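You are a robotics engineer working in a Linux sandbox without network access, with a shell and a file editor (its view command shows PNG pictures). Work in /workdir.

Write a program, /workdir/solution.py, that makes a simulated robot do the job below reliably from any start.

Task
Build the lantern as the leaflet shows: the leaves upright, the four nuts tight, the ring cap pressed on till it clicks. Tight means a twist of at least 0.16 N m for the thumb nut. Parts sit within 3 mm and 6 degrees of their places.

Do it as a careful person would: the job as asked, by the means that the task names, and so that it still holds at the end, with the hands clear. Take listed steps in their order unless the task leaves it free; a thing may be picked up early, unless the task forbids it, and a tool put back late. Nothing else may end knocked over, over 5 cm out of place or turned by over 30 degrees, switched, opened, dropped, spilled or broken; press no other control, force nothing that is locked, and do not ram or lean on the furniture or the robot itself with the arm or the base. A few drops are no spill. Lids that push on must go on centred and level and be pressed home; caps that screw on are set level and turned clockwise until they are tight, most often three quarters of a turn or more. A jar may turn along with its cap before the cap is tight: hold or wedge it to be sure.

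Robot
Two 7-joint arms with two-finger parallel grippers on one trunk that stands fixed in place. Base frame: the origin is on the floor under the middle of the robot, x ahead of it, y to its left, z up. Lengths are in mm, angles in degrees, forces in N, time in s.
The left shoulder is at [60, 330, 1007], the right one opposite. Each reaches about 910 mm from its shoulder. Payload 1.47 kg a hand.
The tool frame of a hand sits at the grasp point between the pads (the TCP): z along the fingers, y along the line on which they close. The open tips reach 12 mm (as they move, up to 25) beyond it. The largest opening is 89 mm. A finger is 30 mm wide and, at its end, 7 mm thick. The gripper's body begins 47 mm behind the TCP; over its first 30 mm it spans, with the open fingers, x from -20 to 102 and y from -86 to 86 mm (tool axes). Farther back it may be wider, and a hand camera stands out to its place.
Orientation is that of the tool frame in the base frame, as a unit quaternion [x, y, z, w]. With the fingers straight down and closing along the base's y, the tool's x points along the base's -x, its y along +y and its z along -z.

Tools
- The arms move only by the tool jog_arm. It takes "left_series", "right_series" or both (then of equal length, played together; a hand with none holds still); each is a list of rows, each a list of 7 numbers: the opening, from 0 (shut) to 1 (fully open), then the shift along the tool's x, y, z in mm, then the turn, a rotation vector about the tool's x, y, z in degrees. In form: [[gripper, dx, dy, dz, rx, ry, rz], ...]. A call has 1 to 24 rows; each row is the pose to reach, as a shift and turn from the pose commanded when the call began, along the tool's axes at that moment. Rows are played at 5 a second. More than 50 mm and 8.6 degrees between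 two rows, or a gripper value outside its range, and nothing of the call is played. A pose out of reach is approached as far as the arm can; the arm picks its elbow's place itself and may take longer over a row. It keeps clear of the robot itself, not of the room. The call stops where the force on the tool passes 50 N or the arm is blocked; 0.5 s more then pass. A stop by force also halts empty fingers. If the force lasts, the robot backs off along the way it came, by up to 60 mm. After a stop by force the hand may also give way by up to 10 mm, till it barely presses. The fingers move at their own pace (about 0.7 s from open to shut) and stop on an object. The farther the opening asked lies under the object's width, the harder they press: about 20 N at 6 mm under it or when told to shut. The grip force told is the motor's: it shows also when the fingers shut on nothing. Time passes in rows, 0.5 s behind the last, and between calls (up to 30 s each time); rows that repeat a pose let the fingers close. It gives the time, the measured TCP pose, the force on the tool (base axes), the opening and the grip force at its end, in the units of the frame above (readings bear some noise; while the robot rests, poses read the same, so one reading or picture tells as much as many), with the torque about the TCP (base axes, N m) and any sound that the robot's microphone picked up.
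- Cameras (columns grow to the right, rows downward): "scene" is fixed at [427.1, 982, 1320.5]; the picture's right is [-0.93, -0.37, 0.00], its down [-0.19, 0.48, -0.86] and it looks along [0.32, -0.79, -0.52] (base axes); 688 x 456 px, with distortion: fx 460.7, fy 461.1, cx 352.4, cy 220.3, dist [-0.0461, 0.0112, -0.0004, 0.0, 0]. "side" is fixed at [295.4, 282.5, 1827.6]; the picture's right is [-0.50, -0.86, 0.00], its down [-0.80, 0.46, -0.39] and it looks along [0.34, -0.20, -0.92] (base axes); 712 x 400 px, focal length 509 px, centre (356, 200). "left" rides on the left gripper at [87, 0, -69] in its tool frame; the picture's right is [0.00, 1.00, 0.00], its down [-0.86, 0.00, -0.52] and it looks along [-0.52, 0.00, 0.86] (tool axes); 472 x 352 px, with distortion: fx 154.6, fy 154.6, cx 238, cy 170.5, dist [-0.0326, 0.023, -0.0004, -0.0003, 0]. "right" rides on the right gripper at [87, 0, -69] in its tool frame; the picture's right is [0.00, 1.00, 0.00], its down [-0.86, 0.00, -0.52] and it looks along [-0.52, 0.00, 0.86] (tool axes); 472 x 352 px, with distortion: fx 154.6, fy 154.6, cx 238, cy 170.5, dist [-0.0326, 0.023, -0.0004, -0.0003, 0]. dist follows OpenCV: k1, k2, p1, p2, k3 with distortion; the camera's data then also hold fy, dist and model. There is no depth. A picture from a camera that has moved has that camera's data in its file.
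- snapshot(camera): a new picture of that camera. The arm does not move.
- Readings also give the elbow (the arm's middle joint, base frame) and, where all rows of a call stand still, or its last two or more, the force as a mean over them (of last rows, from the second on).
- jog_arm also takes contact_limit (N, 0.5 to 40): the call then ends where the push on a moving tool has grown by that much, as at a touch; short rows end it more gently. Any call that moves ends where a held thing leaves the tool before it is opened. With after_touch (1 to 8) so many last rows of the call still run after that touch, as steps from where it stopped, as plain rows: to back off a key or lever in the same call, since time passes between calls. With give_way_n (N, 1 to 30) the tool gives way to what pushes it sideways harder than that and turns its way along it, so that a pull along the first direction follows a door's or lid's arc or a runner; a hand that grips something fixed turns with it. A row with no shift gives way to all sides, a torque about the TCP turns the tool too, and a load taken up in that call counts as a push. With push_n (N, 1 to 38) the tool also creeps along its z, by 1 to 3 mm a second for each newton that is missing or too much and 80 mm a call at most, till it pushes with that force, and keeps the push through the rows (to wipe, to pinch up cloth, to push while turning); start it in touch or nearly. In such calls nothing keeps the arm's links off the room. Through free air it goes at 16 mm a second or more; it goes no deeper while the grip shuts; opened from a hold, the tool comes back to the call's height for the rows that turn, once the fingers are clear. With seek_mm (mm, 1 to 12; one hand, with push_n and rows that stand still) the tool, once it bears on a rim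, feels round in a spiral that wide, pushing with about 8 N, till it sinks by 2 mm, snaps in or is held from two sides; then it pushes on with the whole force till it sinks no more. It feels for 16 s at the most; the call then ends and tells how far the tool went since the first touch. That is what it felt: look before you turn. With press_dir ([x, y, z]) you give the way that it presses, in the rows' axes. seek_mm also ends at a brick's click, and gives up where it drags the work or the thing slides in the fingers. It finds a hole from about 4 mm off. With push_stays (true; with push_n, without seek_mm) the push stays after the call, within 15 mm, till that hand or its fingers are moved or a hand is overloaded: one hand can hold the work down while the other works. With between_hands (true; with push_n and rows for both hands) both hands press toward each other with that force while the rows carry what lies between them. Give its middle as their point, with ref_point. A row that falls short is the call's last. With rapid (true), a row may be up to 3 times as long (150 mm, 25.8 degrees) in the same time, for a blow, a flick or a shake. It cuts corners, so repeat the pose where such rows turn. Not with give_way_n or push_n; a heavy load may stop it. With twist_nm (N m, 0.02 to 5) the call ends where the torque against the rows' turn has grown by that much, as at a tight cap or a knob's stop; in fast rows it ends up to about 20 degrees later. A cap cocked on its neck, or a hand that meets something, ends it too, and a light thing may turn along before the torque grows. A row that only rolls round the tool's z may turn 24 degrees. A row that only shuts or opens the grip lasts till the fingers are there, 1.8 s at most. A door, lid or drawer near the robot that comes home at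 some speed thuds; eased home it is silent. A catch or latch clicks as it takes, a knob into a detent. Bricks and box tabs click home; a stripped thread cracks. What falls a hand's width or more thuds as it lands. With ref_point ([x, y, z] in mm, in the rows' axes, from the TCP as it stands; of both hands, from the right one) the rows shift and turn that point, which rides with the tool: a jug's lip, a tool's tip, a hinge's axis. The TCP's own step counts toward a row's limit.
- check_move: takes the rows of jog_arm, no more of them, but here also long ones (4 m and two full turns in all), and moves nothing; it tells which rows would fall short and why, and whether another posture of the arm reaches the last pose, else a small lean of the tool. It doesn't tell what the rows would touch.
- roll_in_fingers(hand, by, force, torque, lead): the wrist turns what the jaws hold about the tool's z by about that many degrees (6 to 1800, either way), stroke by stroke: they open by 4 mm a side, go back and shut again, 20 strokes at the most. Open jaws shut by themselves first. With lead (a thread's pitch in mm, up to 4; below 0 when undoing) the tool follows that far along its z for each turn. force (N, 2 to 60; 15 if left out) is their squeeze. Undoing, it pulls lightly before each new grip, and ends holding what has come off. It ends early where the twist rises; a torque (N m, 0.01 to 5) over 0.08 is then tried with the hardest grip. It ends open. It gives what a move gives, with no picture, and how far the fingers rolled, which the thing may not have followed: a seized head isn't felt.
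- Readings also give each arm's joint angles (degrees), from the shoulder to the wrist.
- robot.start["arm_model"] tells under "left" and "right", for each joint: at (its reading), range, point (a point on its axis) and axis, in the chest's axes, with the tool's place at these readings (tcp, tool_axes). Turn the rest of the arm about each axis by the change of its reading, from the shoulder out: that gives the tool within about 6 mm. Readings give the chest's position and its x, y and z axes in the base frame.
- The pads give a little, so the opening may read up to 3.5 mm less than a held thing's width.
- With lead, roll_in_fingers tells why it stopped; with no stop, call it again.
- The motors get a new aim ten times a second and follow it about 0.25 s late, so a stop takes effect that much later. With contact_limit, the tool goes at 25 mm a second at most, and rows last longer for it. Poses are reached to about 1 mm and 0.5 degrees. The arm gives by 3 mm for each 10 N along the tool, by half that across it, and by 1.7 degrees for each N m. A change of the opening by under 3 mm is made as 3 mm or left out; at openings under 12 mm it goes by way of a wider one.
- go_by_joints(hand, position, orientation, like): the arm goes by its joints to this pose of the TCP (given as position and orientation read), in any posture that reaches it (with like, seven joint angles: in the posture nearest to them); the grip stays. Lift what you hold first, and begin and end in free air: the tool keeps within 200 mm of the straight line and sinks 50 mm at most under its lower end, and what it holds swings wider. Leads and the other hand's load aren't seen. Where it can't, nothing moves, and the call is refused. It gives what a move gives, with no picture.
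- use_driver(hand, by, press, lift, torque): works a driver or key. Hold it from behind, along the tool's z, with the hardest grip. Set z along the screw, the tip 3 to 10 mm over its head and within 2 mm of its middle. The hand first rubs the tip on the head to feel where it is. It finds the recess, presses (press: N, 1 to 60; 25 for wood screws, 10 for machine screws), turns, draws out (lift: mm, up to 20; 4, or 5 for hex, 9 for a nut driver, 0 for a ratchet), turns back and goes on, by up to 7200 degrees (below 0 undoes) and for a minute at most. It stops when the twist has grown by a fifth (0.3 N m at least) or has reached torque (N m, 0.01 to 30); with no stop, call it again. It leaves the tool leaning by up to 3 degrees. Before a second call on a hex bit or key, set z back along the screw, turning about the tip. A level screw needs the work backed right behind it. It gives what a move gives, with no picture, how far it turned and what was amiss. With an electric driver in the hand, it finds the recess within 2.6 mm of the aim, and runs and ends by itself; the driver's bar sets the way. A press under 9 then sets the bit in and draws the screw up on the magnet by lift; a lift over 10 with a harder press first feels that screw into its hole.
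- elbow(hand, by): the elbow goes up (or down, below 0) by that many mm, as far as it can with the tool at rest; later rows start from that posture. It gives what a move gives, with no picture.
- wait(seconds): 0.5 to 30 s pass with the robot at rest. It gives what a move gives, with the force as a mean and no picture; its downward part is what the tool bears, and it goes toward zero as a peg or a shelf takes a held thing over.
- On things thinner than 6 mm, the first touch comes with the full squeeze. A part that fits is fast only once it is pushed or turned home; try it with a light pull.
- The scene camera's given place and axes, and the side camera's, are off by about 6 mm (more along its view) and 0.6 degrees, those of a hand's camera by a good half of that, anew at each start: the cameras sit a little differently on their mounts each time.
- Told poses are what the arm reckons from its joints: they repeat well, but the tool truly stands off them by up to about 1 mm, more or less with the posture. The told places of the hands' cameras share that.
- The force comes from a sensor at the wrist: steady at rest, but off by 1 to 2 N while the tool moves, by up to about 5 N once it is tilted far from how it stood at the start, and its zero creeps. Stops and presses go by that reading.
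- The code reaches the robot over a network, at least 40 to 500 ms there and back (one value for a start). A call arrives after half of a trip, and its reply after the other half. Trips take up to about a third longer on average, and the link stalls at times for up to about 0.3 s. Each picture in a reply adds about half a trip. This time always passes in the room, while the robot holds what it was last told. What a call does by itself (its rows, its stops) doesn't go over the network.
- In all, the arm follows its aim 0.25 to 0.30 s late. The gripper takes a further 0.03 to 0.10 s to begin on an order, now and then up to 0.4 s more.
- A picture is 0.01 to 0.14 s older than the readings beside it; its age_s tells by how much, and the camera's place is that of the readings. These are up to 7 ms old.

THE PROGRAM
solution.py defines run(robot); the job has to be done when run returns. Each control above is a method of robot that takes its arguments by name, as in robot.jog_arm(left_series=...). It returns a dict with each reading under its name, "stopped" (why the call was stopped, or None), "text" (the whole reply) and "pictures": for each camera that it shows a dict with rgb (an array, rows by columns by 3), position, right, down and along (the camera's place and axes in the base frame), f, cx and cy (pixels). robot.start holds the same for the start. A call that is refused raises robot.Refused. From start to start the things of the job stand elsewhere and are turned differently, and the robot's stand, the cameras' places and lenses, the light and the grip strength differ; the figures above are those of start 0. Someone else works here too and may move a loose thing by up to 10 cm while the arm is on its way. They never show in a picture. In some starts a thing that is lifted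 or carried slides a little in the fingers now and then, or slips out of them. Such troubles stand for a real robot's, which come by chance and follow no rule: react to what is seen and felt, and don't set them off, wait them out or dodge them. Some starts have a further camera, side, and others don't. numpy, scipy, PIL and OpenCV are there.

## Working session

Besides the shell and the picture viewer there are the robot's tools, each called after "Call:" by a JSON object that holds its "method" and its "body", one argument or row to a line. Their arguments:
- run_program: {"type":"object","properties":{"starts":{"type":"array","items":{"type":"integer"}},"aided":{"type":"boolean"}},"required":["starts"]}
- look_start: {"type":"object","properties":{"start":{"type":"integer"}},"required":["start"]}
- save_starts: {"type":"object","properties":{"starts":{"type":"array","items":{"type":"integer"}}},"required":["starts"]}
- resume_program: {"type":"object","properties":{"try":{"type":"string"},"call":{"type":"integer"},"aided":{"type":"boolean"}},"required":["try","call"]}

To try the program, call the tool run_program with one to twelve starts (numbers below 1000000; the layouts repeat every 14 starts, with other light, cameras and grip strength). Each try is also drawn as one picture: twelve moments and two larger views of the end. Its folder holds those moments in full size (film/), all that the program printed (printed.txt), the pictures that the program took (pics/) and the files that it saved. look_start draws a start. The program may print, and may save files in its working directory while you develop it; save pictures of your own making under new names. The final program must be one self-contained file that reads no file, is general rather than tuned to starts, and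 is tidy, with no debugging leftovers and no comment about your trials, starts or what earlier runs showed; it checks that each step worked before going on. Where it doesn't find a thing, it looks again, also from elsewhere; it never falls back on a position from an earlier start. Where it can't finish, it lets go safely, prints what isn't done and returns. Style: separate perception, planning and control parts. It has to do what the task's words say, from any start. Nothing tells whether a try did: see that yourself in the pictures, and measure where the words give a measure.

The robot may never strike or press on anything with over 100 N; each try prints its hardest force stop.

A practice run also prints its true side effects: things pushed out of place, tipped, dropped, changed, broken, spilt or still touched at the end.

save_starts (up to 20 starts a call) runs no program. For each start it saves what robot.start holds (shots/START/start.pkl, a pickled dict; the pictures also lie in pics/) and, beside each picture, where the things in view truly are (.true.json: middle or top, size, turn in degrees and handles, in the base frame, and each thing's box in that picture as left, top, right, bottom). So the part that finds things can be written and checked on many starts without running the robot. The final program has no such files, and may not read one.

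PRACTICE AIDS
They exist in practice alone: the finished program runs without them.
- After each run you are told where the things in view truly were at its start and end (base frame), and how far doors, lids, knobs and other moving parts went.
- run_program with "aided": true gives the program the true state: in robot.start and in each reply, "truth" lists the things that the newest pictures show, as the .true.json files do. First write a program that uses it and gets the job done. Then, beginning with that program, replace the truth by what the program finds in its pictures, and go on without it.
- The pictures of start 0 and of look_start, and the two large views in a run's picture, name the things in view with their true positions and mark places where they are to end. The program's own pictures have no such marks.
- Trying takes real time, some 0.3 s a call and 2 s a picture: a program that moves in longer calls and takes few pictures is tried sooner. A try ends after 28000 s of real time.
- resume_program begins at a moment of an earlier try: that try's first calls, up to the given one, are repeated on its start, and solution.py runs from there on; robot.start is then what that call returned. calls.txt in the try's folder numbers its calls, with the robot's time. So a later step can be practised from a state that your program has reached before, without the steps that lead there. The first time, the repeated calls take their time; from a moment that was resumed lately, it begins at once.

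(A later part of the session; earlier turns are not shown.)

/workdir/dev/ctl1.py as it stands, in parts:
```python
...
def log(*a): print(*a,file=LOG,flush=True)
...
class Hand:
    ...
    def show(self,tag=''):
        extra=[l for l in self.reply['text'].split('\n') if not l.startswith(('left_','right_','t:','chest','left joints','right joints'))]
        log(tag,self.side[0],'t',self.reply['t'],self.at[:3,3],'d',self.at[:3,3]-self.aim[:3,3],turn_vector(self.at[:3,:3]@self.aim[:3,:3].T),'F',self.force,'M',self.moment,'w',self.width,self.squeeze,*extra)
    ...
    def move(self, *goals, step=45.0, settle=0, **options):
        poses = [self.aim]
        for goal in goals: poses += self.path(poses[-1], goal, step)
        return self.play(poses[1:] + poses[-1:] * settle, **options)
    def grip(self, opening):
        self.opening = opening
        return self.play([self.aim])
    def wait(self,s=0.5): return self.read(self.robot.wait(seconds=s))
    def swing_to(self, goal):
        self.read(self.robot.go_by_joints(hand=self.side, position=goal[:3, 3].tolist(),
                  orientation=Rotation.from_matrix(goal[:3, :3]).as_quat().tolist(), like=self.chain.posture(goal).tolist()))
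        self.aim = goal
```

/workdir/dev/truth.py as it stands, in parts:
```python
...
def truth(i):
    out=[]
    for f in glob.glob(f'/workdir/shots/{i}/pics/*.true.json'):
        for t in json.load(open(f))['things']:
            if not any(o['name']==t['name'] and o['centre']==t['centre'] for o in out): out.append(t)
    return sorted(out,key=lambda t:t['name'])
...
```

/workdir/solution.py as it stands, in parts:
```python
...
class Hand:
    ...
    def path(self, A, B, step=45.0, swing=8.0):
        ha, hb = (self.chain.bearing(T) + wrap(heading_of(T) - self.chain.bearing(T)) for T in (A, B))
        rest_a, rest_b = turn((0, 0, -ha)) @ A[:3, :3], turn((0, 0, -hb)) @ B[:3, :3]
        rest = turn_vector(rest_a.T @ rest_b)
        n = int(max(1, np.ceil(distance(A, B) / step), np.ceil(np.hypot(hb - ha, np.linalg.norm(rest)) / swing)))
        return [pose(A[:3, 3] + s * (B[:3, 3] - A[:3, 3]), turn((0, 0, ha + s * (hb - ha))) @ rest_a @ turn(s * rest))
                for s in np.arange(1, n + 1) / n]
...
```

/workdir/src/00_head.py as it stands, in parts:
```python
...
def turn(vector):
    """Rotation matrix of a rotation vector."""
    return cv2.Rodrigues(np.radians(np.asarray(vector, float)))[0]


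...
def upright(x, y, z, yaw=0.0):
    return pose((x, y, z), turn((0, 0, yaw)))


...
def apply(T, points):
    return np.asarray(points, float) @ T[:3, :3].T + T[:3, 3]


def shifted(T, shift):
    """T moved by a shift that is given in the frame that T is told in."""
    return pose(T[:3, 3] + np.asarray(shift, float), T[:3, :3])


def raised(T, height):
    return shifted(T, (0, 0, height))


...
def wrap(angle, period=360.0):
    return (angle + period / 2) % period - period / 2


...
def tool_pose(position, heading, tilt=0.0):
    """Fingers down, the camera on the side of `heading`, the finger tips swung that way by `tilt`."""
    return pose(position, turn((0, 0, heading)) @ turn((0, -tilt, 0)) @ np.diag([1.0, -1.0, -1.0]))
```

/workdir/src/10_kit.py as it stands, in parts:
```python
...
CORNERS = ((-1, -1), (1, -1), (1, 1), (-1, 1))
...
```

```bash
cd /workdir && cat dev/load.py dev/test_find.py dev/truth.py dev/sheet.py dev/crops.py; sed -n 1,200p solution.py | tail -60; python - <<'E'
import sys; sys.path.insert(0,'dev')
from truth import truth
for t in truth(7): print(t)
E
```

```text
import sys,pickle,glob,time
sys.path.insert(0,'/workdir/dev')
for f in sorted(glob.glob('/workdir/src/[0-9]*.py')): exec(compile(open(f).read(),f,'exec'))
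from truth import truth
np.set_printoptions(precision=2,suppress=True,linewidth=200)
MOUNT=pose((87,0,-69),np.array([[0,1,0],[-0.8554,0,-0.518],[-0.518,0,0.8554]]).T)
NM={'lantern base':'base','lantern roof':'roof','corner post':'post','thumb nut':'nut','candle dish':'dish','lantern candle':'candle','ring cap':'cap','leaf pane':'pane'}
def true_parts(s): return [Part(NM[t['name']],upright(*t['centre'][:2],t['foot_top_z'][0],t['yaw'])) for t in truth(s%14)]
def survey_views(s,run='004'):
    cams={n:Camera(n) for n in ('left','right','scene')}; vs=[]
    for side,pic in pickle.load(open(f'/workdir/runs/{run}_start{s}/survey.pkl','rb')):
        vs.append(View(cams[side],pic,{side:told_pose(pic)@inverse(MOUNT)} if side!='scene' else {},{side:88.8}))
    for c in cams.values(): learn_table_tint(c,[v for v in vs if v.camera is c])
    return vs
def overlay(v,parts,scenery=(),k=2,reach=2.5):
    im=cv2.resize(np.clip(v.image,0,255).astype(np.uint8)[:,:,::-1],None,fx=k,fy=k,interpolation=cv2.INTER_CUBIC).copy()
    ob=v.obstacles(dict.fromkeys([*parts,*scenery]))
    for p in parts:
        e=Edges(v,p,ob,reach)
        for u,m,w in zip(e.pixels,e.miss,e.weight):
            cv2.circle(im,tuple((((u+.5)*k-.5)*16).astype(int).tolist()),12,(0,255,0) if abs(m)<.9 and w>.2 else (0,0,255),-1,cv2.LINE_AA,4)
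    return im
def tile(ims,cols,out='/workdir/view/a.png'):
    h=max(i.shape[0] for i in ims); w=max(i.shape[1] for i in ims)
    ims=[cv2.copyMakeBorder(i,0,h-i.shape[0],0,w-i.shape[1],0) for i in ims]
    while len(ims)%cols: ims.append(ims[0]*0)
    cv2.imwrite(out,np.vstack([np.hstack(ims[k:k+cols]) for k in range(0,len(ims),cols)]))
g8=lambda m: cv2.cvtColor(np.clip(m*255,0,255).astype(np.uint8),cv2.COLOR_GRAY2BGR)
exec(open('/workdir/dev/load.py').read())
for s in [int(a) for a in sys.argv[1:]] or (1,2,3,4,5,6,7,8,9,11):
    vs=survey_views(s)[:10]; t0=time.time(); tp=true_parts(s)
    parts,racks=take_stock(vs,{v.camera for v in vs}); out=[]
    for p in parts:
        q=min((q for q in tp if q.kind==p.kind),key=lambda q:distance(p.pose,q.pose)); d=distance(p.pose,q.pose); e=''
        if p.kind=='post': e='/g%.1f'%orient_post(vs,p,parts+racks)
        if p.shape.symmetry and p.kind!='cap': e+='/%.0f'%wrap(yaw_of(p.pose)-yaw_of(q.pose),p.shape.symmetry)
        out.append(f"{p.kind[:4]} {d:.1f}{e} s{support(vs,p,parts+racks):.2f}")
    t1=time.time(); T=TableTop(vs,parts+racks)
    print(s,len(parts),'%.1fs'%(t1-t0),' | '.join(out),np.array([T.front,T.right,T.left]).ravel())
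import json,glob
def truth(i):
    out=[]
    for f in glob.glob(f'/workdir/shots/{i}/pics/*.true.json'):
        for t in json.load(open(f))['things']:
            if not any(o['name']==t['name'] and o['centre']==t['centre'] for o in out): out.append(t)
    return sorted(out,key=lambda t:t['name'])
if __name__=='__main__':
    for i in range(14):
        print('---',i)
        d={}
        for t in truth(i): d.setdefault(t['name'],[]).append((int(t['centre'][0]),int(t['centre'][1]),int(t['yaw']))+((t['tilt'],) if t['tilt'] else ()))
        for k,v in d.items(): print('  ',k,v)
    print(set((t['name'],tuple(t['size']),tuple(t['foot_top_z'])) for i in range(14) for t in truth(i)))
import sys,cv2,numpy as np,glob,os
def sheet(files,out,cols=3,scale=1.0,crop=None):
    ims=[]
    for f in files:
        im=cv2.imread(f)
        if crop: im=im[crop[1]:crop[3],crop[0]:crop[2]]
        if ims and False: pass
        im=cv2.resize(im,None,fx=scale,fy=scale,interpolation=cv2.INTER_CUBIC)
        cv2.putText(im,os.path.basename(f)[:-4],(5,18),0,0.55,(0,0,255),2); ims.append(im)
    h=max(i.shape[0] for i in ims); w=max(i.shape[1] for i in ims)
    ims=[cv2.copyMakeBorder(i,0,h-i.shape[0],0,w-i.shape[1],0) for i in ims]
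    while len(ims)%cols: ims.append(ims[0]*0)
    cv2.imwrite(out,np.vstack([np.hstack(ims[k:k+cols]) for k in range(0,len(ims),cols)]))
if __name__=='__main__':
    import argparse
    ap=argparse.ArgumentParser(); ap.add_argument('f',nargs='+'); ap.add_argument('-c',type=int,default=3); ap.add_argument('-s',type=float,default=1); ap.add_argument('-o',default='/workdir/view/a.png'); ap.add_argument('-r',default=None)
    a=ap.parse_args(); sheet(a.f,a.o,a.c,a.s,[int(v) for v in a.r.split(',')] if a.r else None)
import sys,cv2,numpy as np,os
def crops(items,out,size=420,cols=4):
    ims=[]
    for f,x,y,h in items:
        im=cv2.imread(f) if isinstance(f,str) else f[:,:,::-1]
        M=np.array([[size/(2*h),0,size/2-x*size/(2*h)],[0,size/(2*h),size/2-y*size/(2*h)]])
        im=cv2.warpAffine(im,M,(size,size),flags=cv2.INTER_CUBIC)
        im=(255*(im/255.)**0.75).astype(np.uint8)
        if isinstance(f,str): cv2.putText(im,os.path.basename(f)[:-4],(5,18),0,0.55,(0,0,255),1)
        ims.append(im)
    while len(ims)%cols: ims.append(ims[0]*0)
    cv2.imwrite(out,np.vstack([np.hstack(ims[k:k+cols]) for k in range(0,len(ims),cols)]))
    def __init__(self, robot, side):
        self.robot, self.side = robot, side
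        self.chain = Chain(robot.start, side)
        self.read(robot.start); self.aim = self.at.copy(); self.opening = FULL_OPENING
    def read(self, reply):
        get = lambda name: reply[self.side + "_" + name]
        self.at = pose(get("position"), Rotation.from_quat(get("orientation")).as_matrix())
        self.force, self.moment = np.array(get("contact_force")), np.array(get("moment"))
        self.width, self.squeeze, self.joints = get("grip_width"), get("gripper_force"), np.array(get("joint angles"))
        self.reply = reply
        return reply
    def show(self,tag=''):
        extra=[l for l in self.reply['text'].split('\n') if not l.startswith(('left_','right_','t:','chest','left joints','right joints'))]
        log(tag,self.side[0],'t',self.reply['t'],self.at[:3,3],'d',self.at[:3,3]-self.aim[:3,3],turn_vector(self.at[:3,:3]@self.aim[:3,:3].T),'F',self.force,'M',self.moment,'w',self.width,self.squeeze,*extra)
    def path(self, A, B, step=45.0, swing=8.0):
        ha, hb = (self.chain.bearing(T) + wrap(heading_of(T) - self.chain.bearing(T)) for T in (A, B))
        rest_a, rest_b = turn((0, 0, -ha)) @ A[:3, :3], turn((0, 0, -hb)) @ B[:3, :3]
        rest = turn_vector(rest_a.T @ rest_b)
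        n = int(max(1, np.ceil(distance(A, B) / step), np.ceil(np.hypot(hb - ha, np.linalg.norm(rest)) / swing)))
        return [pose(A[:3, 3] + s * (B[:3, 3] - A[:3, 3]), turn((0, 0, ha + s * (hb - ha))) @ rest_a @ turn(s * rest))
                for s in np.arange(1, n + 1) / n]
    def play(self, poses, **options):
        for first in range(0, len(poses), 20):
            chunk, back = poses[first:first + 20], inverse(self.aim)
            rows = [[min(1.0,self.opening / FULL_OPENING), *(back @ T)[:3, 3].tolist(), *turn_vector(back @ T).tolist()] for T in chunk]
            reply = self.read(self.robot.jog_arm(**{self.side + "_series": rows}, **options))
            self.aim = chunk[-1]
            if reply["stopped"] or 'push_n' in options:
                self.aim = self.at.copy()
                break
        return reply
    def move(self, *goals, step=45.0, settle=0, **options):
        poses = [self.aim]
        for goal in goals: poses += self.path(poses[-1], goal, step)
        return self.play(poses[1:] + poses[-1:] * settle, **options)
    def grip(self, opening):
        self.opening = opening
        return self.play([self.aim])
    def wait(self,s=0.5): return self.read(self.robot.wait(seconds=s))
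    def swing_to(self, goal):
        self.read(self.robot.go_by_joints(hand=self.side, position=goal[:3, 3].tolist(),
                  orientation=Rotation.from_matrix(goal[:3, :3]).as_quat().tolist(), like=self.chain.posture(goal).tolist()))
        self.aim = goal
import pickle
SURVEY={'right':[(540,-400,970,-25,25),(640,-330,960,45,10),(720,-180,970,10,30),(600,-130,960,-50,10),(540,-20,970,30,25)],
        'left':[(540,590,970,25,25),(640,450,960,-45,10),(700,300,970,-10,25),(600,220,960,50,10),(680,80,970,-25,30)]}
def run(robot):
    H={s:Hand(robot,s) for s in ('left','right')}; data=[]
    for s,y in (('left',400),('right',-400)):
        try: H[s].swing_to(tool_pose((430,y,1050),0))
        except robot.Refused as e: log('refused',e); return
        H[s].wait(); H[s].show()
    for s in H:
        h=H[s]
        for x,y,z,hd,t in SURVEY[s]:
            h.move(tool_pose((x,y,z),hd,t),settle=1); h.show(); log(h.joints)
            data.append((s,robot.snapshot(camera=s)['pictures'][s]))
        h.move(tool_pose((430,400 if s=='left' else -400,1050),0)); h.wait(); h.show()
    data.append(('scene',robot.snapshot(camera='scene')['pictures']['scene']))
    pickle.dump(data,open('survey.pkl','wb'))
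{'name': 'candle dish', 'centre': [735.0, 649.0, 750.0], 'size': [54.0, 54.0, 20.0], 'yaw': 121.0, 'tilt': 0, 'foot_top_z': [740.0, 760.0], 'box': [495, 341, 518, 363]}
{'name': 'corner post', 'centre': [655.0, -220.0, 808.0], 'size': [24.0, 24.0, 125.0], 'yaw': 58.0, 'tilt': 0, 'foot_top_z': [746.0, 871.0], 'box': [232, 143, 251, 170]}
{'name': 'corner post', 'centre': [620.0, -276.0, 808.0], 'size': [24.0, 24.0, 125.0], 'yaw': 58.0, 'tilt': 0, 'foot_top_z': [746.0, 871.0], 'box': [223, 123, 240, 146]}
{'name': 'corner post', 'centre': [718.0, -259.0, 808.0], 'size': [24.0, 24.0, 125.0], 'yaw': 58.0, 'tilt': 0, 'foot_top_z': [746.0, 871.0], 'box': [207, 154, 227, 181]}
{'name': 'corner post', 'centre': [683.0, -315.0, 808.0], 'size': [24.0, 24.0, 125.0], 'yaw': 58.0, 'tilt': 0, 'foot_top_z': [746.0, 871.0], 'box': [197, 134, 218, 159]}
{'name': 'lantern base', 'centre': [596.0, -64.0, 822.0], 'size': [154.0, 154.0, 163.0], 'yaw': 166.0, 'tilt': 0, 'foot_top_z': [740.0, 903.0], 'box': [265, 124, 340, 212]}
{'name': 'lantern candle', 'centre': [767.0, 238.0, 778.0], 'size': [42.0, 42.0, 77.0], 'yaw': 160.0, 'tilt': 0, 'foot_top_z': [740.0, 817.0], 'box': [355, 268, 371, 289]}
{'name': 'lantern roof', 'centre': [843.0, -38.0, 774.0], 'size': [154.0, 154.0, 68.0], 'yaw': -55.0, 'tilt': 0, 'foot_top_z': [740.0, 808.0], 'box': [233, 224, 291, 283]}
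{'name': 'leaf pane', 'centre': [680.0, 511.0, 805.0], 'size': [99.0, 3.0, 119.0], 'yaw': 0.0, 'tilt': 1, 'foot_top_z': [746.0, 865.0], 'box': [460, 281, 487, 321]}
{'name': 'leaf pane', 'centre': [680.0, 463.0, 805.0], 'size': [99.0, 3.0, 119.0], 'yaw': 0.0, 'tilt': 1, 'foot_top_z': [746.0, 865.0], 'box': [444, 271, 469, 312]}
{'name': 'leaf pane', 'centre': [680.0, 415.0, 805.0], 'size': [99.0, 3.0, 119.0], 'yaw': 0.0, 'tilt': 1, 'foot_top_z': [746.0, 865.0], 'box': [428, 261, 452, 302]}
{'name': 'leaf pane', 'centre': [680.0, 367.0, 805.0], 'size': [99.0, 3.0, 119.0], 'yaw': 0.0, 'tilt': 1, 'foot_top_z': [746.0, 865.0], 'box': [412, 251, 435, 293]}
{'name': 'ring cap', 'centre': [537.0, 398.0, 767.0], 'size': [50.0, 48.0, 55.0], 'yaw': 50.0, 'tilt': 0, 'foot_top_z': [740.0, 795.0], 'box': [446, 230, 464, 249]}
{'name': 'thumb nut', 'centre': [592.0, 90.0, 748.0], 'size': [24.0, 23.0, 15.0], 'yaw': 27.0, 'tilt': 0, 'foot_top_z': [740.0, 755.0], 'box': [345, 196, 354, 205]}
{'name': 'thumb nut', 'centre': [705.0, 240.0, 748.0], 'size': [24.0, 23.0, 15.0], 'yaw': 62.0, 'tilt': 0, 'foot_top_z': [740.0, 755.0], 'box': [370, 257, 379, 266]}
{'name': 'thumb nut', 'centre': [550.0, 320.0, 748.0], 'size': [24.0, 23.0, 15.0], 'yaw': 6.0, 'tilt': 0, 'foot_top_z': [740.0, 755.0], 'box': [424, 224, 433, 234]}
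```

Call:
{"method": "look_start", "body": {
  "start": 7
}}

```text
t: 0.0
left_position: [548.2, 327.0, 1022.5]
left_orientation: [0.0, 1.0, 0.0, 0.0]
left_contact_force: [0.0, 0.0, 0.0]
left_moment: [0.0, 0.0, 0.0]
left_grip_width: 88.8
left_gripper_force: 0.0
left_joint angles: [102.1, -27.8, -86.7, 104.2, -28.3, 79.0, -158.3]
left_elbow: [138.9, 450.1, 1268.0]
right_position: [381.6, -88.1, 1081.7]
right_orientation: [0.0, 1.0, 0.0, 0.0]
right_contact_force: [0.0, 0.0, 0.0]
right_moment: [0.0, 0.0, 0.0]
right_grip_width: 88.8
right_gripper_force: 0.1
right_joint angles: [46.1, -14.9, -7.8, 113.5, -2.0, 81.3, -141.2]
right_elbow: [48.1, -353.0, 1304.0]
chest position: [0.0, 0.1, 1006.9]
chest axes: [[1.0, 0.0, 0.0], [0.0, 1.0, 0.0], [0.0, 0.0, 1.0]]
pictures: runs/005_start7/pics/000_scene.png, runs/005_start7/pics/000_right.png, runs/005_start7/pics/000_left.png, runs/005_start7/pics/000_side.png
```

View /workdir/runs/005_start7/pics/000_scene.png

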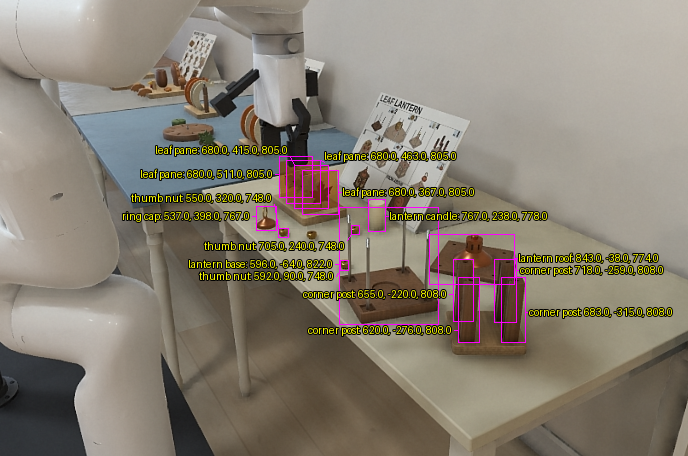

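```bash
cd /workdir && python dev/truth.py | head -130; ls runs/003_start0/pics | head -50
```

```text
--- 0
   candle dish [(630, 553, 82)]
   corner post [(597, -260, 68), (572, -321, 68), (665, -288, 68), (641, -349, 68)]
   lantern base [(777, 70, 174)]
   lantern candle [(540, 83, -55)]
   lantern roof [(638, -131, -93)]
   leaf pane [(697, 452, -3, 1), (694, 404, -3, 1), (691, 356, -3, 1), (688, 308, -3, 1)]
   ring cap [(732, 220, 34)]
   thumb nut [(860, 219, -4), (581, 206, 79), (605, 32, 179)]
--- 1
   candle dish [(616, 603, -146)]
   corner post [(686, -229, 103), (701, -293, 103), (758, -212, 103), (773, -277, 103)]
   lantern base [(716, 207, -170)]
   lantern candle [(510, 205, -144)]
   lantern roof [(741, -65, -96)]
   leaf pane [(736, 563, 3, 1), (738, 515, 3, 1), (740, 467, 3, 1), (742, 419, 3, 1)]
   ring cap [(551, 499, 60)]
   thumb nut [(588, 290, -49), (599, 139, -95), (553, 118, 99)]
--- 2
   candle dish [(634, 96, -124)]
   corner post [(577, -408, 115), (605, -468, 115), (643, -377, 115), (672, -436, 115)]
   lantern base [(795, -19, 47)]
   lantern candle [(579, 283, -100)]
   lantern roof [(590, -207, -91)]
   leaf pane [(689, 365, 12, 1), (699, 318, 12, 1), (710, 271, 12, 1), (720, 224, 12, 1)]
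   ring cap [(569, 373, 173)]
   thumb nut [(517, -33, 109), (655, 22, 151), (532, 75, 102)]
--- 3
   candle dish [(567, 81, -83)]
   corner post [(614, -376, 86), (609, -442, 86), (688, -381, 86), (683, -447, 86)]
   lantern base [(752, 56, 45)]
   lantern candle [(599, 147, 1)]
   lantern roof [(620, -233, -83)]
   leaf pane [(683, 369, -1, 1), (682, 321, -1, 1), (682, 273, -1, 1), (681, 225, -1, 1)]
   ring cap [(557, 340, 76)]
   thumb nut [(577, -45, 65), (536, -112, -54), (645, -90, -104)]
--- 4
   candle dish [(511, 160, 10)]
   corner post [(617, -406, 99), (627, -471, 99), (690, -395, 99), (700, -460, 99)]
   lantern base [(787, 30, -33)]
   lantern candle [(708, 453, 122)]
   lantern roof [(596, -224, -89)]
   leaf pane [(671, 346, -11, 1), (662, 299, -11, 1), (653, 252, -11, 1), (643, 205, -11, 1)]
   ring cap [(564, 520, 99)]
   thumb nut [(610, 27, 142), (537, 41, -133), (759, -134, 56)]
--- 5
   candle dish [(881, 159, -74)]
   corner post [(682, -272, 54), (643, -325, 54), (741, -316, 54), (702, -369, 54)]
   lantern base [(708, 77, 16)]
   lantern candle [(531, 595, 158)]
   lantern roof [(624, -132, -95)]
   leaf pane [(601, 439, -6, 1), (596, 391, -6, 1), (591, 344, -6, 1), (586, 296, -6, 1)]
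   ring cap [(614, 544, -163)]
   thumb nut [(721, 362, -53), (533, 112, 93), (527, 9, -23)]
--- 6
   candle dish [(638, 295, 79)]
   corner post [(607, -240, 96), (614, -305, 96), (680, -232, 96), (687, -297, 96)]
   lantern base [(725, 140, -74)]
   lantern candle [(564, 483, -20)]
   lantern roof [(676, -98, 82)]
   leaf pane [(679, 523, 31, 1), (703, 482, 31, 1), (728, 441, 31, 1), (753, 400, 31, 1)]
   ring cap [(565, 629, -81)]
   thumb nut [(508, 528, -2), (537, 227, -57), (570, 158, 118)]
--- 7
   candle dish [(735, 649, 121)]
   corner post [(655, -220, 58), (620, -276, 58), (718, -259, 58), (683, -315, 58)]
   lantern base [(596, -64, 166)]
   lantern candle [(767, 238, 160)]
   lantern roof [(843, -38, -55)]
   leaf pane [(680, 511, 0, 1), (680, 463, 0, 1), (680, 415, 0, 1), (680, 367, 0, 1)]
   ring cap [(537, 398, 50)]
   thumb nut [(592, 90, 27), (705, 240, 62), (550, 320, 6)]
--- 8
   candle dish [(592, 205, -100)]
   corner post [(596, -376, 80), (585, -441, 80), (669, -389, 80), (657, -454, 80)]
   lantern base [(877, 54, -40)]
   lantern candle [(613, 282, 0)]
   lantern roof [(675, -211, -179)]
   leaf pane [(735, 362, 7, 1), (741, 314, 7, 1), (747, 267, 7, 1), (753, 219, 7, 1)]
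   ring cap [(623, 441, 90)]
   thumb nut [(685, -38, 13), (624, 126, -47), (715, 25, 49)]
--- 9
   candle dish [(570, 307, -91)]
   corner post [(699, -246, 114), (726, -306, 114), (766, -216, 114), (793, -276, 114)]
   lantern base [(680, 128, 170)]
   lantern candle [(672, 622, 160)]
   lantern roof [(740, -66, -85)]
   leaf pane [(672, 544, 0, 1), (671, 496, 0, 1), (671, 448, 0, 1), (671, 400, 0, 1)]
   ring cap [(559, 444, 16)]
   thumb nut [(655, 326, -30), (548, 188, 27), (761, 249, -79)]
--- 10
   candle dish [(540, 126, -157)]
   corner post [(718, -298, 79), (706, -362, 79), (791, -311, 79), (779, -376, 79)]
   lantern base [(718, 135, -179)]
   lantern candle [(689, 530, 168)]
   lantern roof [(641, -100, -91)]
   leaf pane [(680, 411, 0, 1), (680, 363, 0, 1), (680, 315, 0, 1), (680, 267, 0, 1)]
   ring cap [(578, 498, 14)]
   thumb nut [(524, 1, -164), (578, 34, 1), (771, -146, 107)]
--- 11
   candle dish [(543, 138, 79)]
   corner post [(530, -160, 98), (540, -225, 98), (604, -149, 98), (613, -215, 98)]
   lantern base [(799, 147, 0)]
   lantern candle [(599, 386, -65)]
   lantern roof [(897, -91, 170)]
   leaf pane [(752, 470, -11, 1), (744, 423, -11, 1), (735, 376, -11, 1), (726, 329, -11, 1)]
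   ring cap [(629, 602, 88)]
   thumb nut [(679, 242, 92), (546, 65, 166), (592, 220, -64)]
--- 12
   candle dish [(851, 144, -71)]
   corner post [(647, -315, 65), (619, -375, 65), (714, -346, 65), (686, -406, 65)]
   lantern base [(692, 63, -98)]
   lantern candle [(577, 233, 31)]
   lantern roof [(630, -170, -90)]
   leaf pane [(689, 352, -1, 1), (689, 304, -1, 1), (688, 256, -1, 1), (687, 208, -1, 1)]
   ring cap [(768, 439, -12)]
   thumb nut [(516, -110, -59), (829, -34, -49), (542, -3, 116)]
--- 13
   candle dish [(594, 23, -85)]
   corner post [(586, -398, 102), (600, -463, 102), (659, -383, 102), (672, -448, 102)]
   lantern base [(830, 13, 129)]
   lantern candle [(633, 332, 174)]
   lantern roof [(697, -211, -102)]
   leaf pane [(776, 370, -13, 1), (765, 323, -13, 1), (754, 276, -13, 1), (744, 230, -13, 1)]
   ring cap [(672, 467, 153)]
   thumb nut [(634, 178, 145), (685, 32, 167), (585, 103, -75)]
{('corner post', (24.0, 24.0, 125.0), (746.0, 871.0)), ('lantern roof', (154.0, 154.0, 68.0), (740.0, 808.0)), ('lantern base', (154.0, 154.0, 163.0), (740.0, 903.0)), ('thumb nut', (24.0, 23.0, 15.0), (740.0, 755.0)), ('leaf pane', (99.0, 3.0, 119.0), (746.0, 865.0)), ('ring cap', (50.0, 48.0, 55.0), (740.0, 795.0)), ('candle dish', (54.0, 54.0, 20.0), (740.0, 760.0)), ('lantern candle', (42.0, 42.0, 77.0), (740.0, 817.0))}
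000_left.json
000_left.png
000_right.json
000_right.png
000_scene.json
000_scene.png
000_side.json
000_side.png
005_right.json
005_right.png
007_right.json
007_right.png
010_right.json
010_right.png
012_right.json
012_right.png
015_right.json
015_right.png
017_right.json
017_right.png
020_right.json
020_right.png
022_right.json
022_right.png
024_right.json
024_right.png
026_right.json
026_right.png
029_right.json
029_right.png
031_right.json
031_right.png
034_right.json
034_right.png
036_right.json
036_right.png
038_right.json
038_right.png
041_right.json
041_right.png
043_right.json
043_right.png
047_left.json
047_left.png
049_left.json
049_left.png
051_left.json
051_left.png
054_left.json
054_left.png
```

```bash
cd /workdir && cat > dev/exp_common.py <<'E'
import pickle
NM={'lantern base':'base','lantern roof':'roof','corner post':'post','thumb nut':'nut','candle dish':'dish','lantern candle':'candle','ring cap':'cap','leaf pane':'pane'}
def tparts(reply):
    return [(NM.get(t['name'],t['name']),np.array(t['centre']),t['yaw'],t['tilt'],t['foot_top_z']) for t in reply.get('truth',[])]
def tshow(robot,kinds,cam='scene'):
    r=robot.snapshot(camera=cam)
    for t in tparts(r):
        if t[0] in kinds: log('   truth',*t)
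    return r
def ready(robot):
    H={s:Hand(robot,s) for s in ('left','right')}
    for s,y in (('left',400),('right',-400)):
        H[s].swing_to(tool_pose((430,y,1050),0)); H[s].wait()
    return H['left'],H['right']
E
cat > dev/e1.py <<'E'
def run(robot):
    L,R=ready(robot)
    B=upright(596,-64,740,166)
    rods=apply(B,[(a*58,b*58,0) for a,b in CORNERS]); log(rods)
    rod=rods[np.argmin(rods[:,0])]
    d=B[:3,3]-rod; hd=np.degrees(np.arctan2(d[1],d[0]))+90; hd=wrap(hd,180); log(hd)
    R.opening=30
    G=tool_pose((rod[0],rod[1],885),hd)
    R.move(raised(G,120),raised(G,60),settle=1); R.show('above')
    robot.snapshot(camera='right')
    R.move(G,settle=2); R.show('at')
    R.grip(0); R.show('grip'); R.wait(); R.show()
    robot.snapshot(camera='right')
    for dx in (2,5,10,20):
        R.move(shifted(G,(-dx,0,0)),settle=2); R.show('drag %d'%dx)
    tshow(robot,['base'])
    G=shifted(G,(-20,0,0))
    for dz in (2,5,10,20):
        R.move(raised(G,dz),settle=2); R.show('lift %d'%dz)
    tshow(robot,['base'])
    G=shifted(G,(0,50,0)); R.move(raised(G,20),settle=2); R.show('side'); tshow(robot,['base'])
    G[:3,:3]=turn((0,0,14))@G[:3,:3]; R.move(raised(G,20),settle=2); R.show('turn'); tshow(robot,['base'])
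    R.move(G,step=5,settle=2); R.show('down')
    R.grip(30); R.move(raised(G,100)); tshow(robot,['base'])
E
cat src/00_head.py src/10_kit.py dev/ctl1.py dev/exp_common.py dev/e1.py > solution.py
```

```text
(no output)
```

Call:
{"method": "run_program", "body": {
  "starts": [7],
  "aided": true
}}

```text
start 7: the program ran to its end; ended at 36 s after 28 calls; force stops 0; side effects: none; picture: runs/006_start7/film.png
truly, at the start (base frame, mm): lantern base middle [596.0, -64.0, 822.0], turned 166.0 degrees; candle dish middle [735.0, 649.0, 750.0], turned 121.0 degrees; lantern candle middle [767.0, 238.0, 778.0], turned 160.0 degrees; corner post middle [655.0, -220.0, 808.0], turned 58.0 degrees; leaf pane middle [680.0, 511.0, 805.0], turned 0.0 degrees; corner post middle [620.0, -276.0, 808.0], turned 58.0 degrees; leaf pane middle [680.0, 463.0, 805.0], turned 0.0 degrees; corner post middle [718.0, -259.0, 808.0], turned 58.0 degrees; leaf pane middle [680.0, 415.0, 805.0], turned 0.0 degrees; corner post middle [683.0, -315.0, 808.0], turned 58.0 degrees; leaf pane middle [680.0, 367.0, 805.0], turned 0.0 degrees; lantern roof middle [843.0, -38.0, 774.0], turned -55.0 degrees; ring cap middle [537.0, 398.0, 767.0], turned 50.0 degrees; thumb nut middle [592.0, 90.0, 748.0], turned 27.0 degrees; thumb nut middle [705.0, 240.0, 748.0], turned 62.0 degrees; thumb nut middle [550.0, 320.0, 748.0], turned 6.0 degrees
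truly, at the end (base frame, mm): lantern base middle [580.0, -24.0, 822.0], turned 158.0 degrees; candle dish middle [735.0, 649.0, 750.0], turned 121.0 degrees; lantern candle middle [767.0, 238.0, 778.0], turned 160.0 degrees; corner post middle [655.0, -220.0, 808.0], turned 58.0 degrees; leaf pane middle [680.0, 511.0, 805.0], turned 0.0 degrees; corner post middle [620.0, -276.0, 808.0], turned 58.0 degrees; leaf pane middle [680.0, 463.0, 805.0], turned 0.0 degrees; corner post middle [718.0, -259.0, 808.0], turned 58.0 degrees; leaf pane middle [680.0, 415.0, 805.0], turned 0.0 degrees; corner post middle [683.0, -315.0, 808.0], turned 58.0 degrees; leaf pane middle [680.0, 367.0, 805.0], turned 0.0 degrees; lantern roof middle [843.0, -38.0, 774.0], turned -55.0 degrees; ring cap middle [537.0, 398.0, 767.0], turned 50.0 degrees; thumb nut middle [592.0, 90.0, 748.0], turned 27.0 degrees; thumb nut middle [705.0, 240.0, 748.0], turned 62.0 degrees; thumb nut middle [550.0, 320.0, 748.0], turned 6.0 degrees
```

```bash
cd /workdir && cut -c1-260 runs/006_start7/log.txt; ls runs/006_start7/pics
```

```text
[[ 666.31  -21.75  740.  ]
 [ 553.75    6.31  740.  ]
 [ 525.69 -106.25  740.  ]
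 [ 638.25 -134.31  740.  ]]
-59.0
above r t 12.0 [ 525.8 -106.3  945.1] d [ 0.11 -0.05  0.1 ] [ 0.26 -0.01  0.18] F [0.2 0.  0.2] M [-0.01  0.04  0.  ] w 29.6 0.1
at r t 13.5 [ 525.6 -106.3  885.2] d [-0.09 -0.05  0.2 ] [ 0.26 -0.01  0.18] F [0.1 0.1 0. ] M [-0.01  0.02  0.  ] w 29.6 0.0
grip r t 14.8 [ 525.6 -106.3  885.3] d [-0.09 -0.05  0.3 ] [ 0.26 -0.01  0.18] F [-0.3  0.   0.3] M [-0.03  0.01 -0.01] w 6.0 27.9
 r t 15.8 [ 525.6 -106.3  885.3] d [-0.09 -0.05  0.3 ] [ 0.26 -0.01  0.18] F [-0.3 -0.1  0.3] M [-0.03  0.02  0.01] w 6.0 27.5
drag 2 r t 17.1 [ 525.3 -106.3  885.3] d [ 1.61 -0.05  0.3 ] [ 0.24 -0.27  0.08] F [4.4 0.8 0.1] M [-0.02 -0.03  0.  ] w 6.0 28.1
drag 5 r t 18.4 [ 522.5 -106.2  885. ] d [1.81 0.05 0.  ] [-0.01 -0.26  0.02] F [4.3 0.8 0. ] M [ 0.01 -0.05 -0.01] w 6.0 27.5
drag 10 r t 19.6 [ 517.7 -106.3  885.2] d [ 2.01 -0.05  0.2 ] [-0.01 -0.26 -0.08] F [4.7 0.5 0. ] M [ 0.02 -0.03 -0.02] w 6.0 27.5
drag 20 r t 20.8 [ 507.5 -106.3  885.3] d [ 1.81 -0.05  0.3 ] [-0.01 -0.26  0.02] F [4.4 0.9 0.1] M [-0.03 -0.03 -0.01] w 6.0 28.1
   truth base [582. -71. 822.] 161.0 0 [740.0, 903.0]
lift 2 r t 22.1 [ 505.8 -106.1  885.1] d [ 0.11  0.15 -1.9 ] [-0.21 -0.14 -0.08] F [ 2.8  0.6 -2.4] M [-0.01 -0.05 -0.02] w 6.0 27.5
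lift 5 r t 23.3 [ 505.7 -106.2  887.5] d [ 0.01  0.05 -2.5 ] [-0.24  0.27  0.08] F [ 1.5  0.7 -7.3] M [-0.03  0.13  0.01] w 6.0 27.6
lift 10 r t 24.5 [ 505.3 -106.5  891.7] d [-0.39 -0.25 -3.3 ] [-0.57  0.85  0.02] F [-0.2 -0.3 -8.1] M [-0.23  0.46 -0.03] w 6.0 27.9
lift 20 r t 25.9 [ 504.8 -106.6  904.4] d [-0.89 -0.35 -0.6 ] [-0.19  0.37  0.18] F [  0.2   0.  -10.3] M [-0.33  0.6   0.  ] w 6.4 28.3
   truth base [575. -67. 838.] 165.0 2 [753.0, 923.0]
side r t 28.2 [505.6 -56.8 905. ] d [-0.09 -0.55  0.  ] [0.06 0.1  0.02] F [ -0.1  -0.1 -10. ] M [-0.33  0.72  0.  ] w 6.4 27.7
   truth base [579. -23. 838.] 159.0 2 [753.0, 922.0]
turn r t 29.8 [505.8 -56.1 905.6] d [0.11 0.15 0.6 ] [-0.04 -0.11 -0.03] F [ 0.1  0.  -9.9] M [-0.46  0.62  0.  ] w 6.4 27.6
   truth base [571.  -9. 838.] 170.0 3 [752.0, 923.0]
down r t 31.7 [506.1 -56.2 888.6] d [0.41 0.05 3.6 ] [ 0.37 -0.9  -0.03] F [-2.5 -1.3 -2.6] M [-0.3   0.29 -0.01] w 6.0 27.7
   truth base [580. -24. 822.] 158.0 0 [740.0, 903.0]
000_left.json
000_left.png
000_right.json
000_right.png
000_scene.json
000_scene.png
000_side.json
000_side.png
007_right.json
007_right.png
012_right.json
012_right.png
018_scene.json
018_scene.png
024_scene.json
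024_scene.png
026_scene.json
026_scene.png
028_scene.json
028_scene.png
033_scene.json
033_scene.png
```

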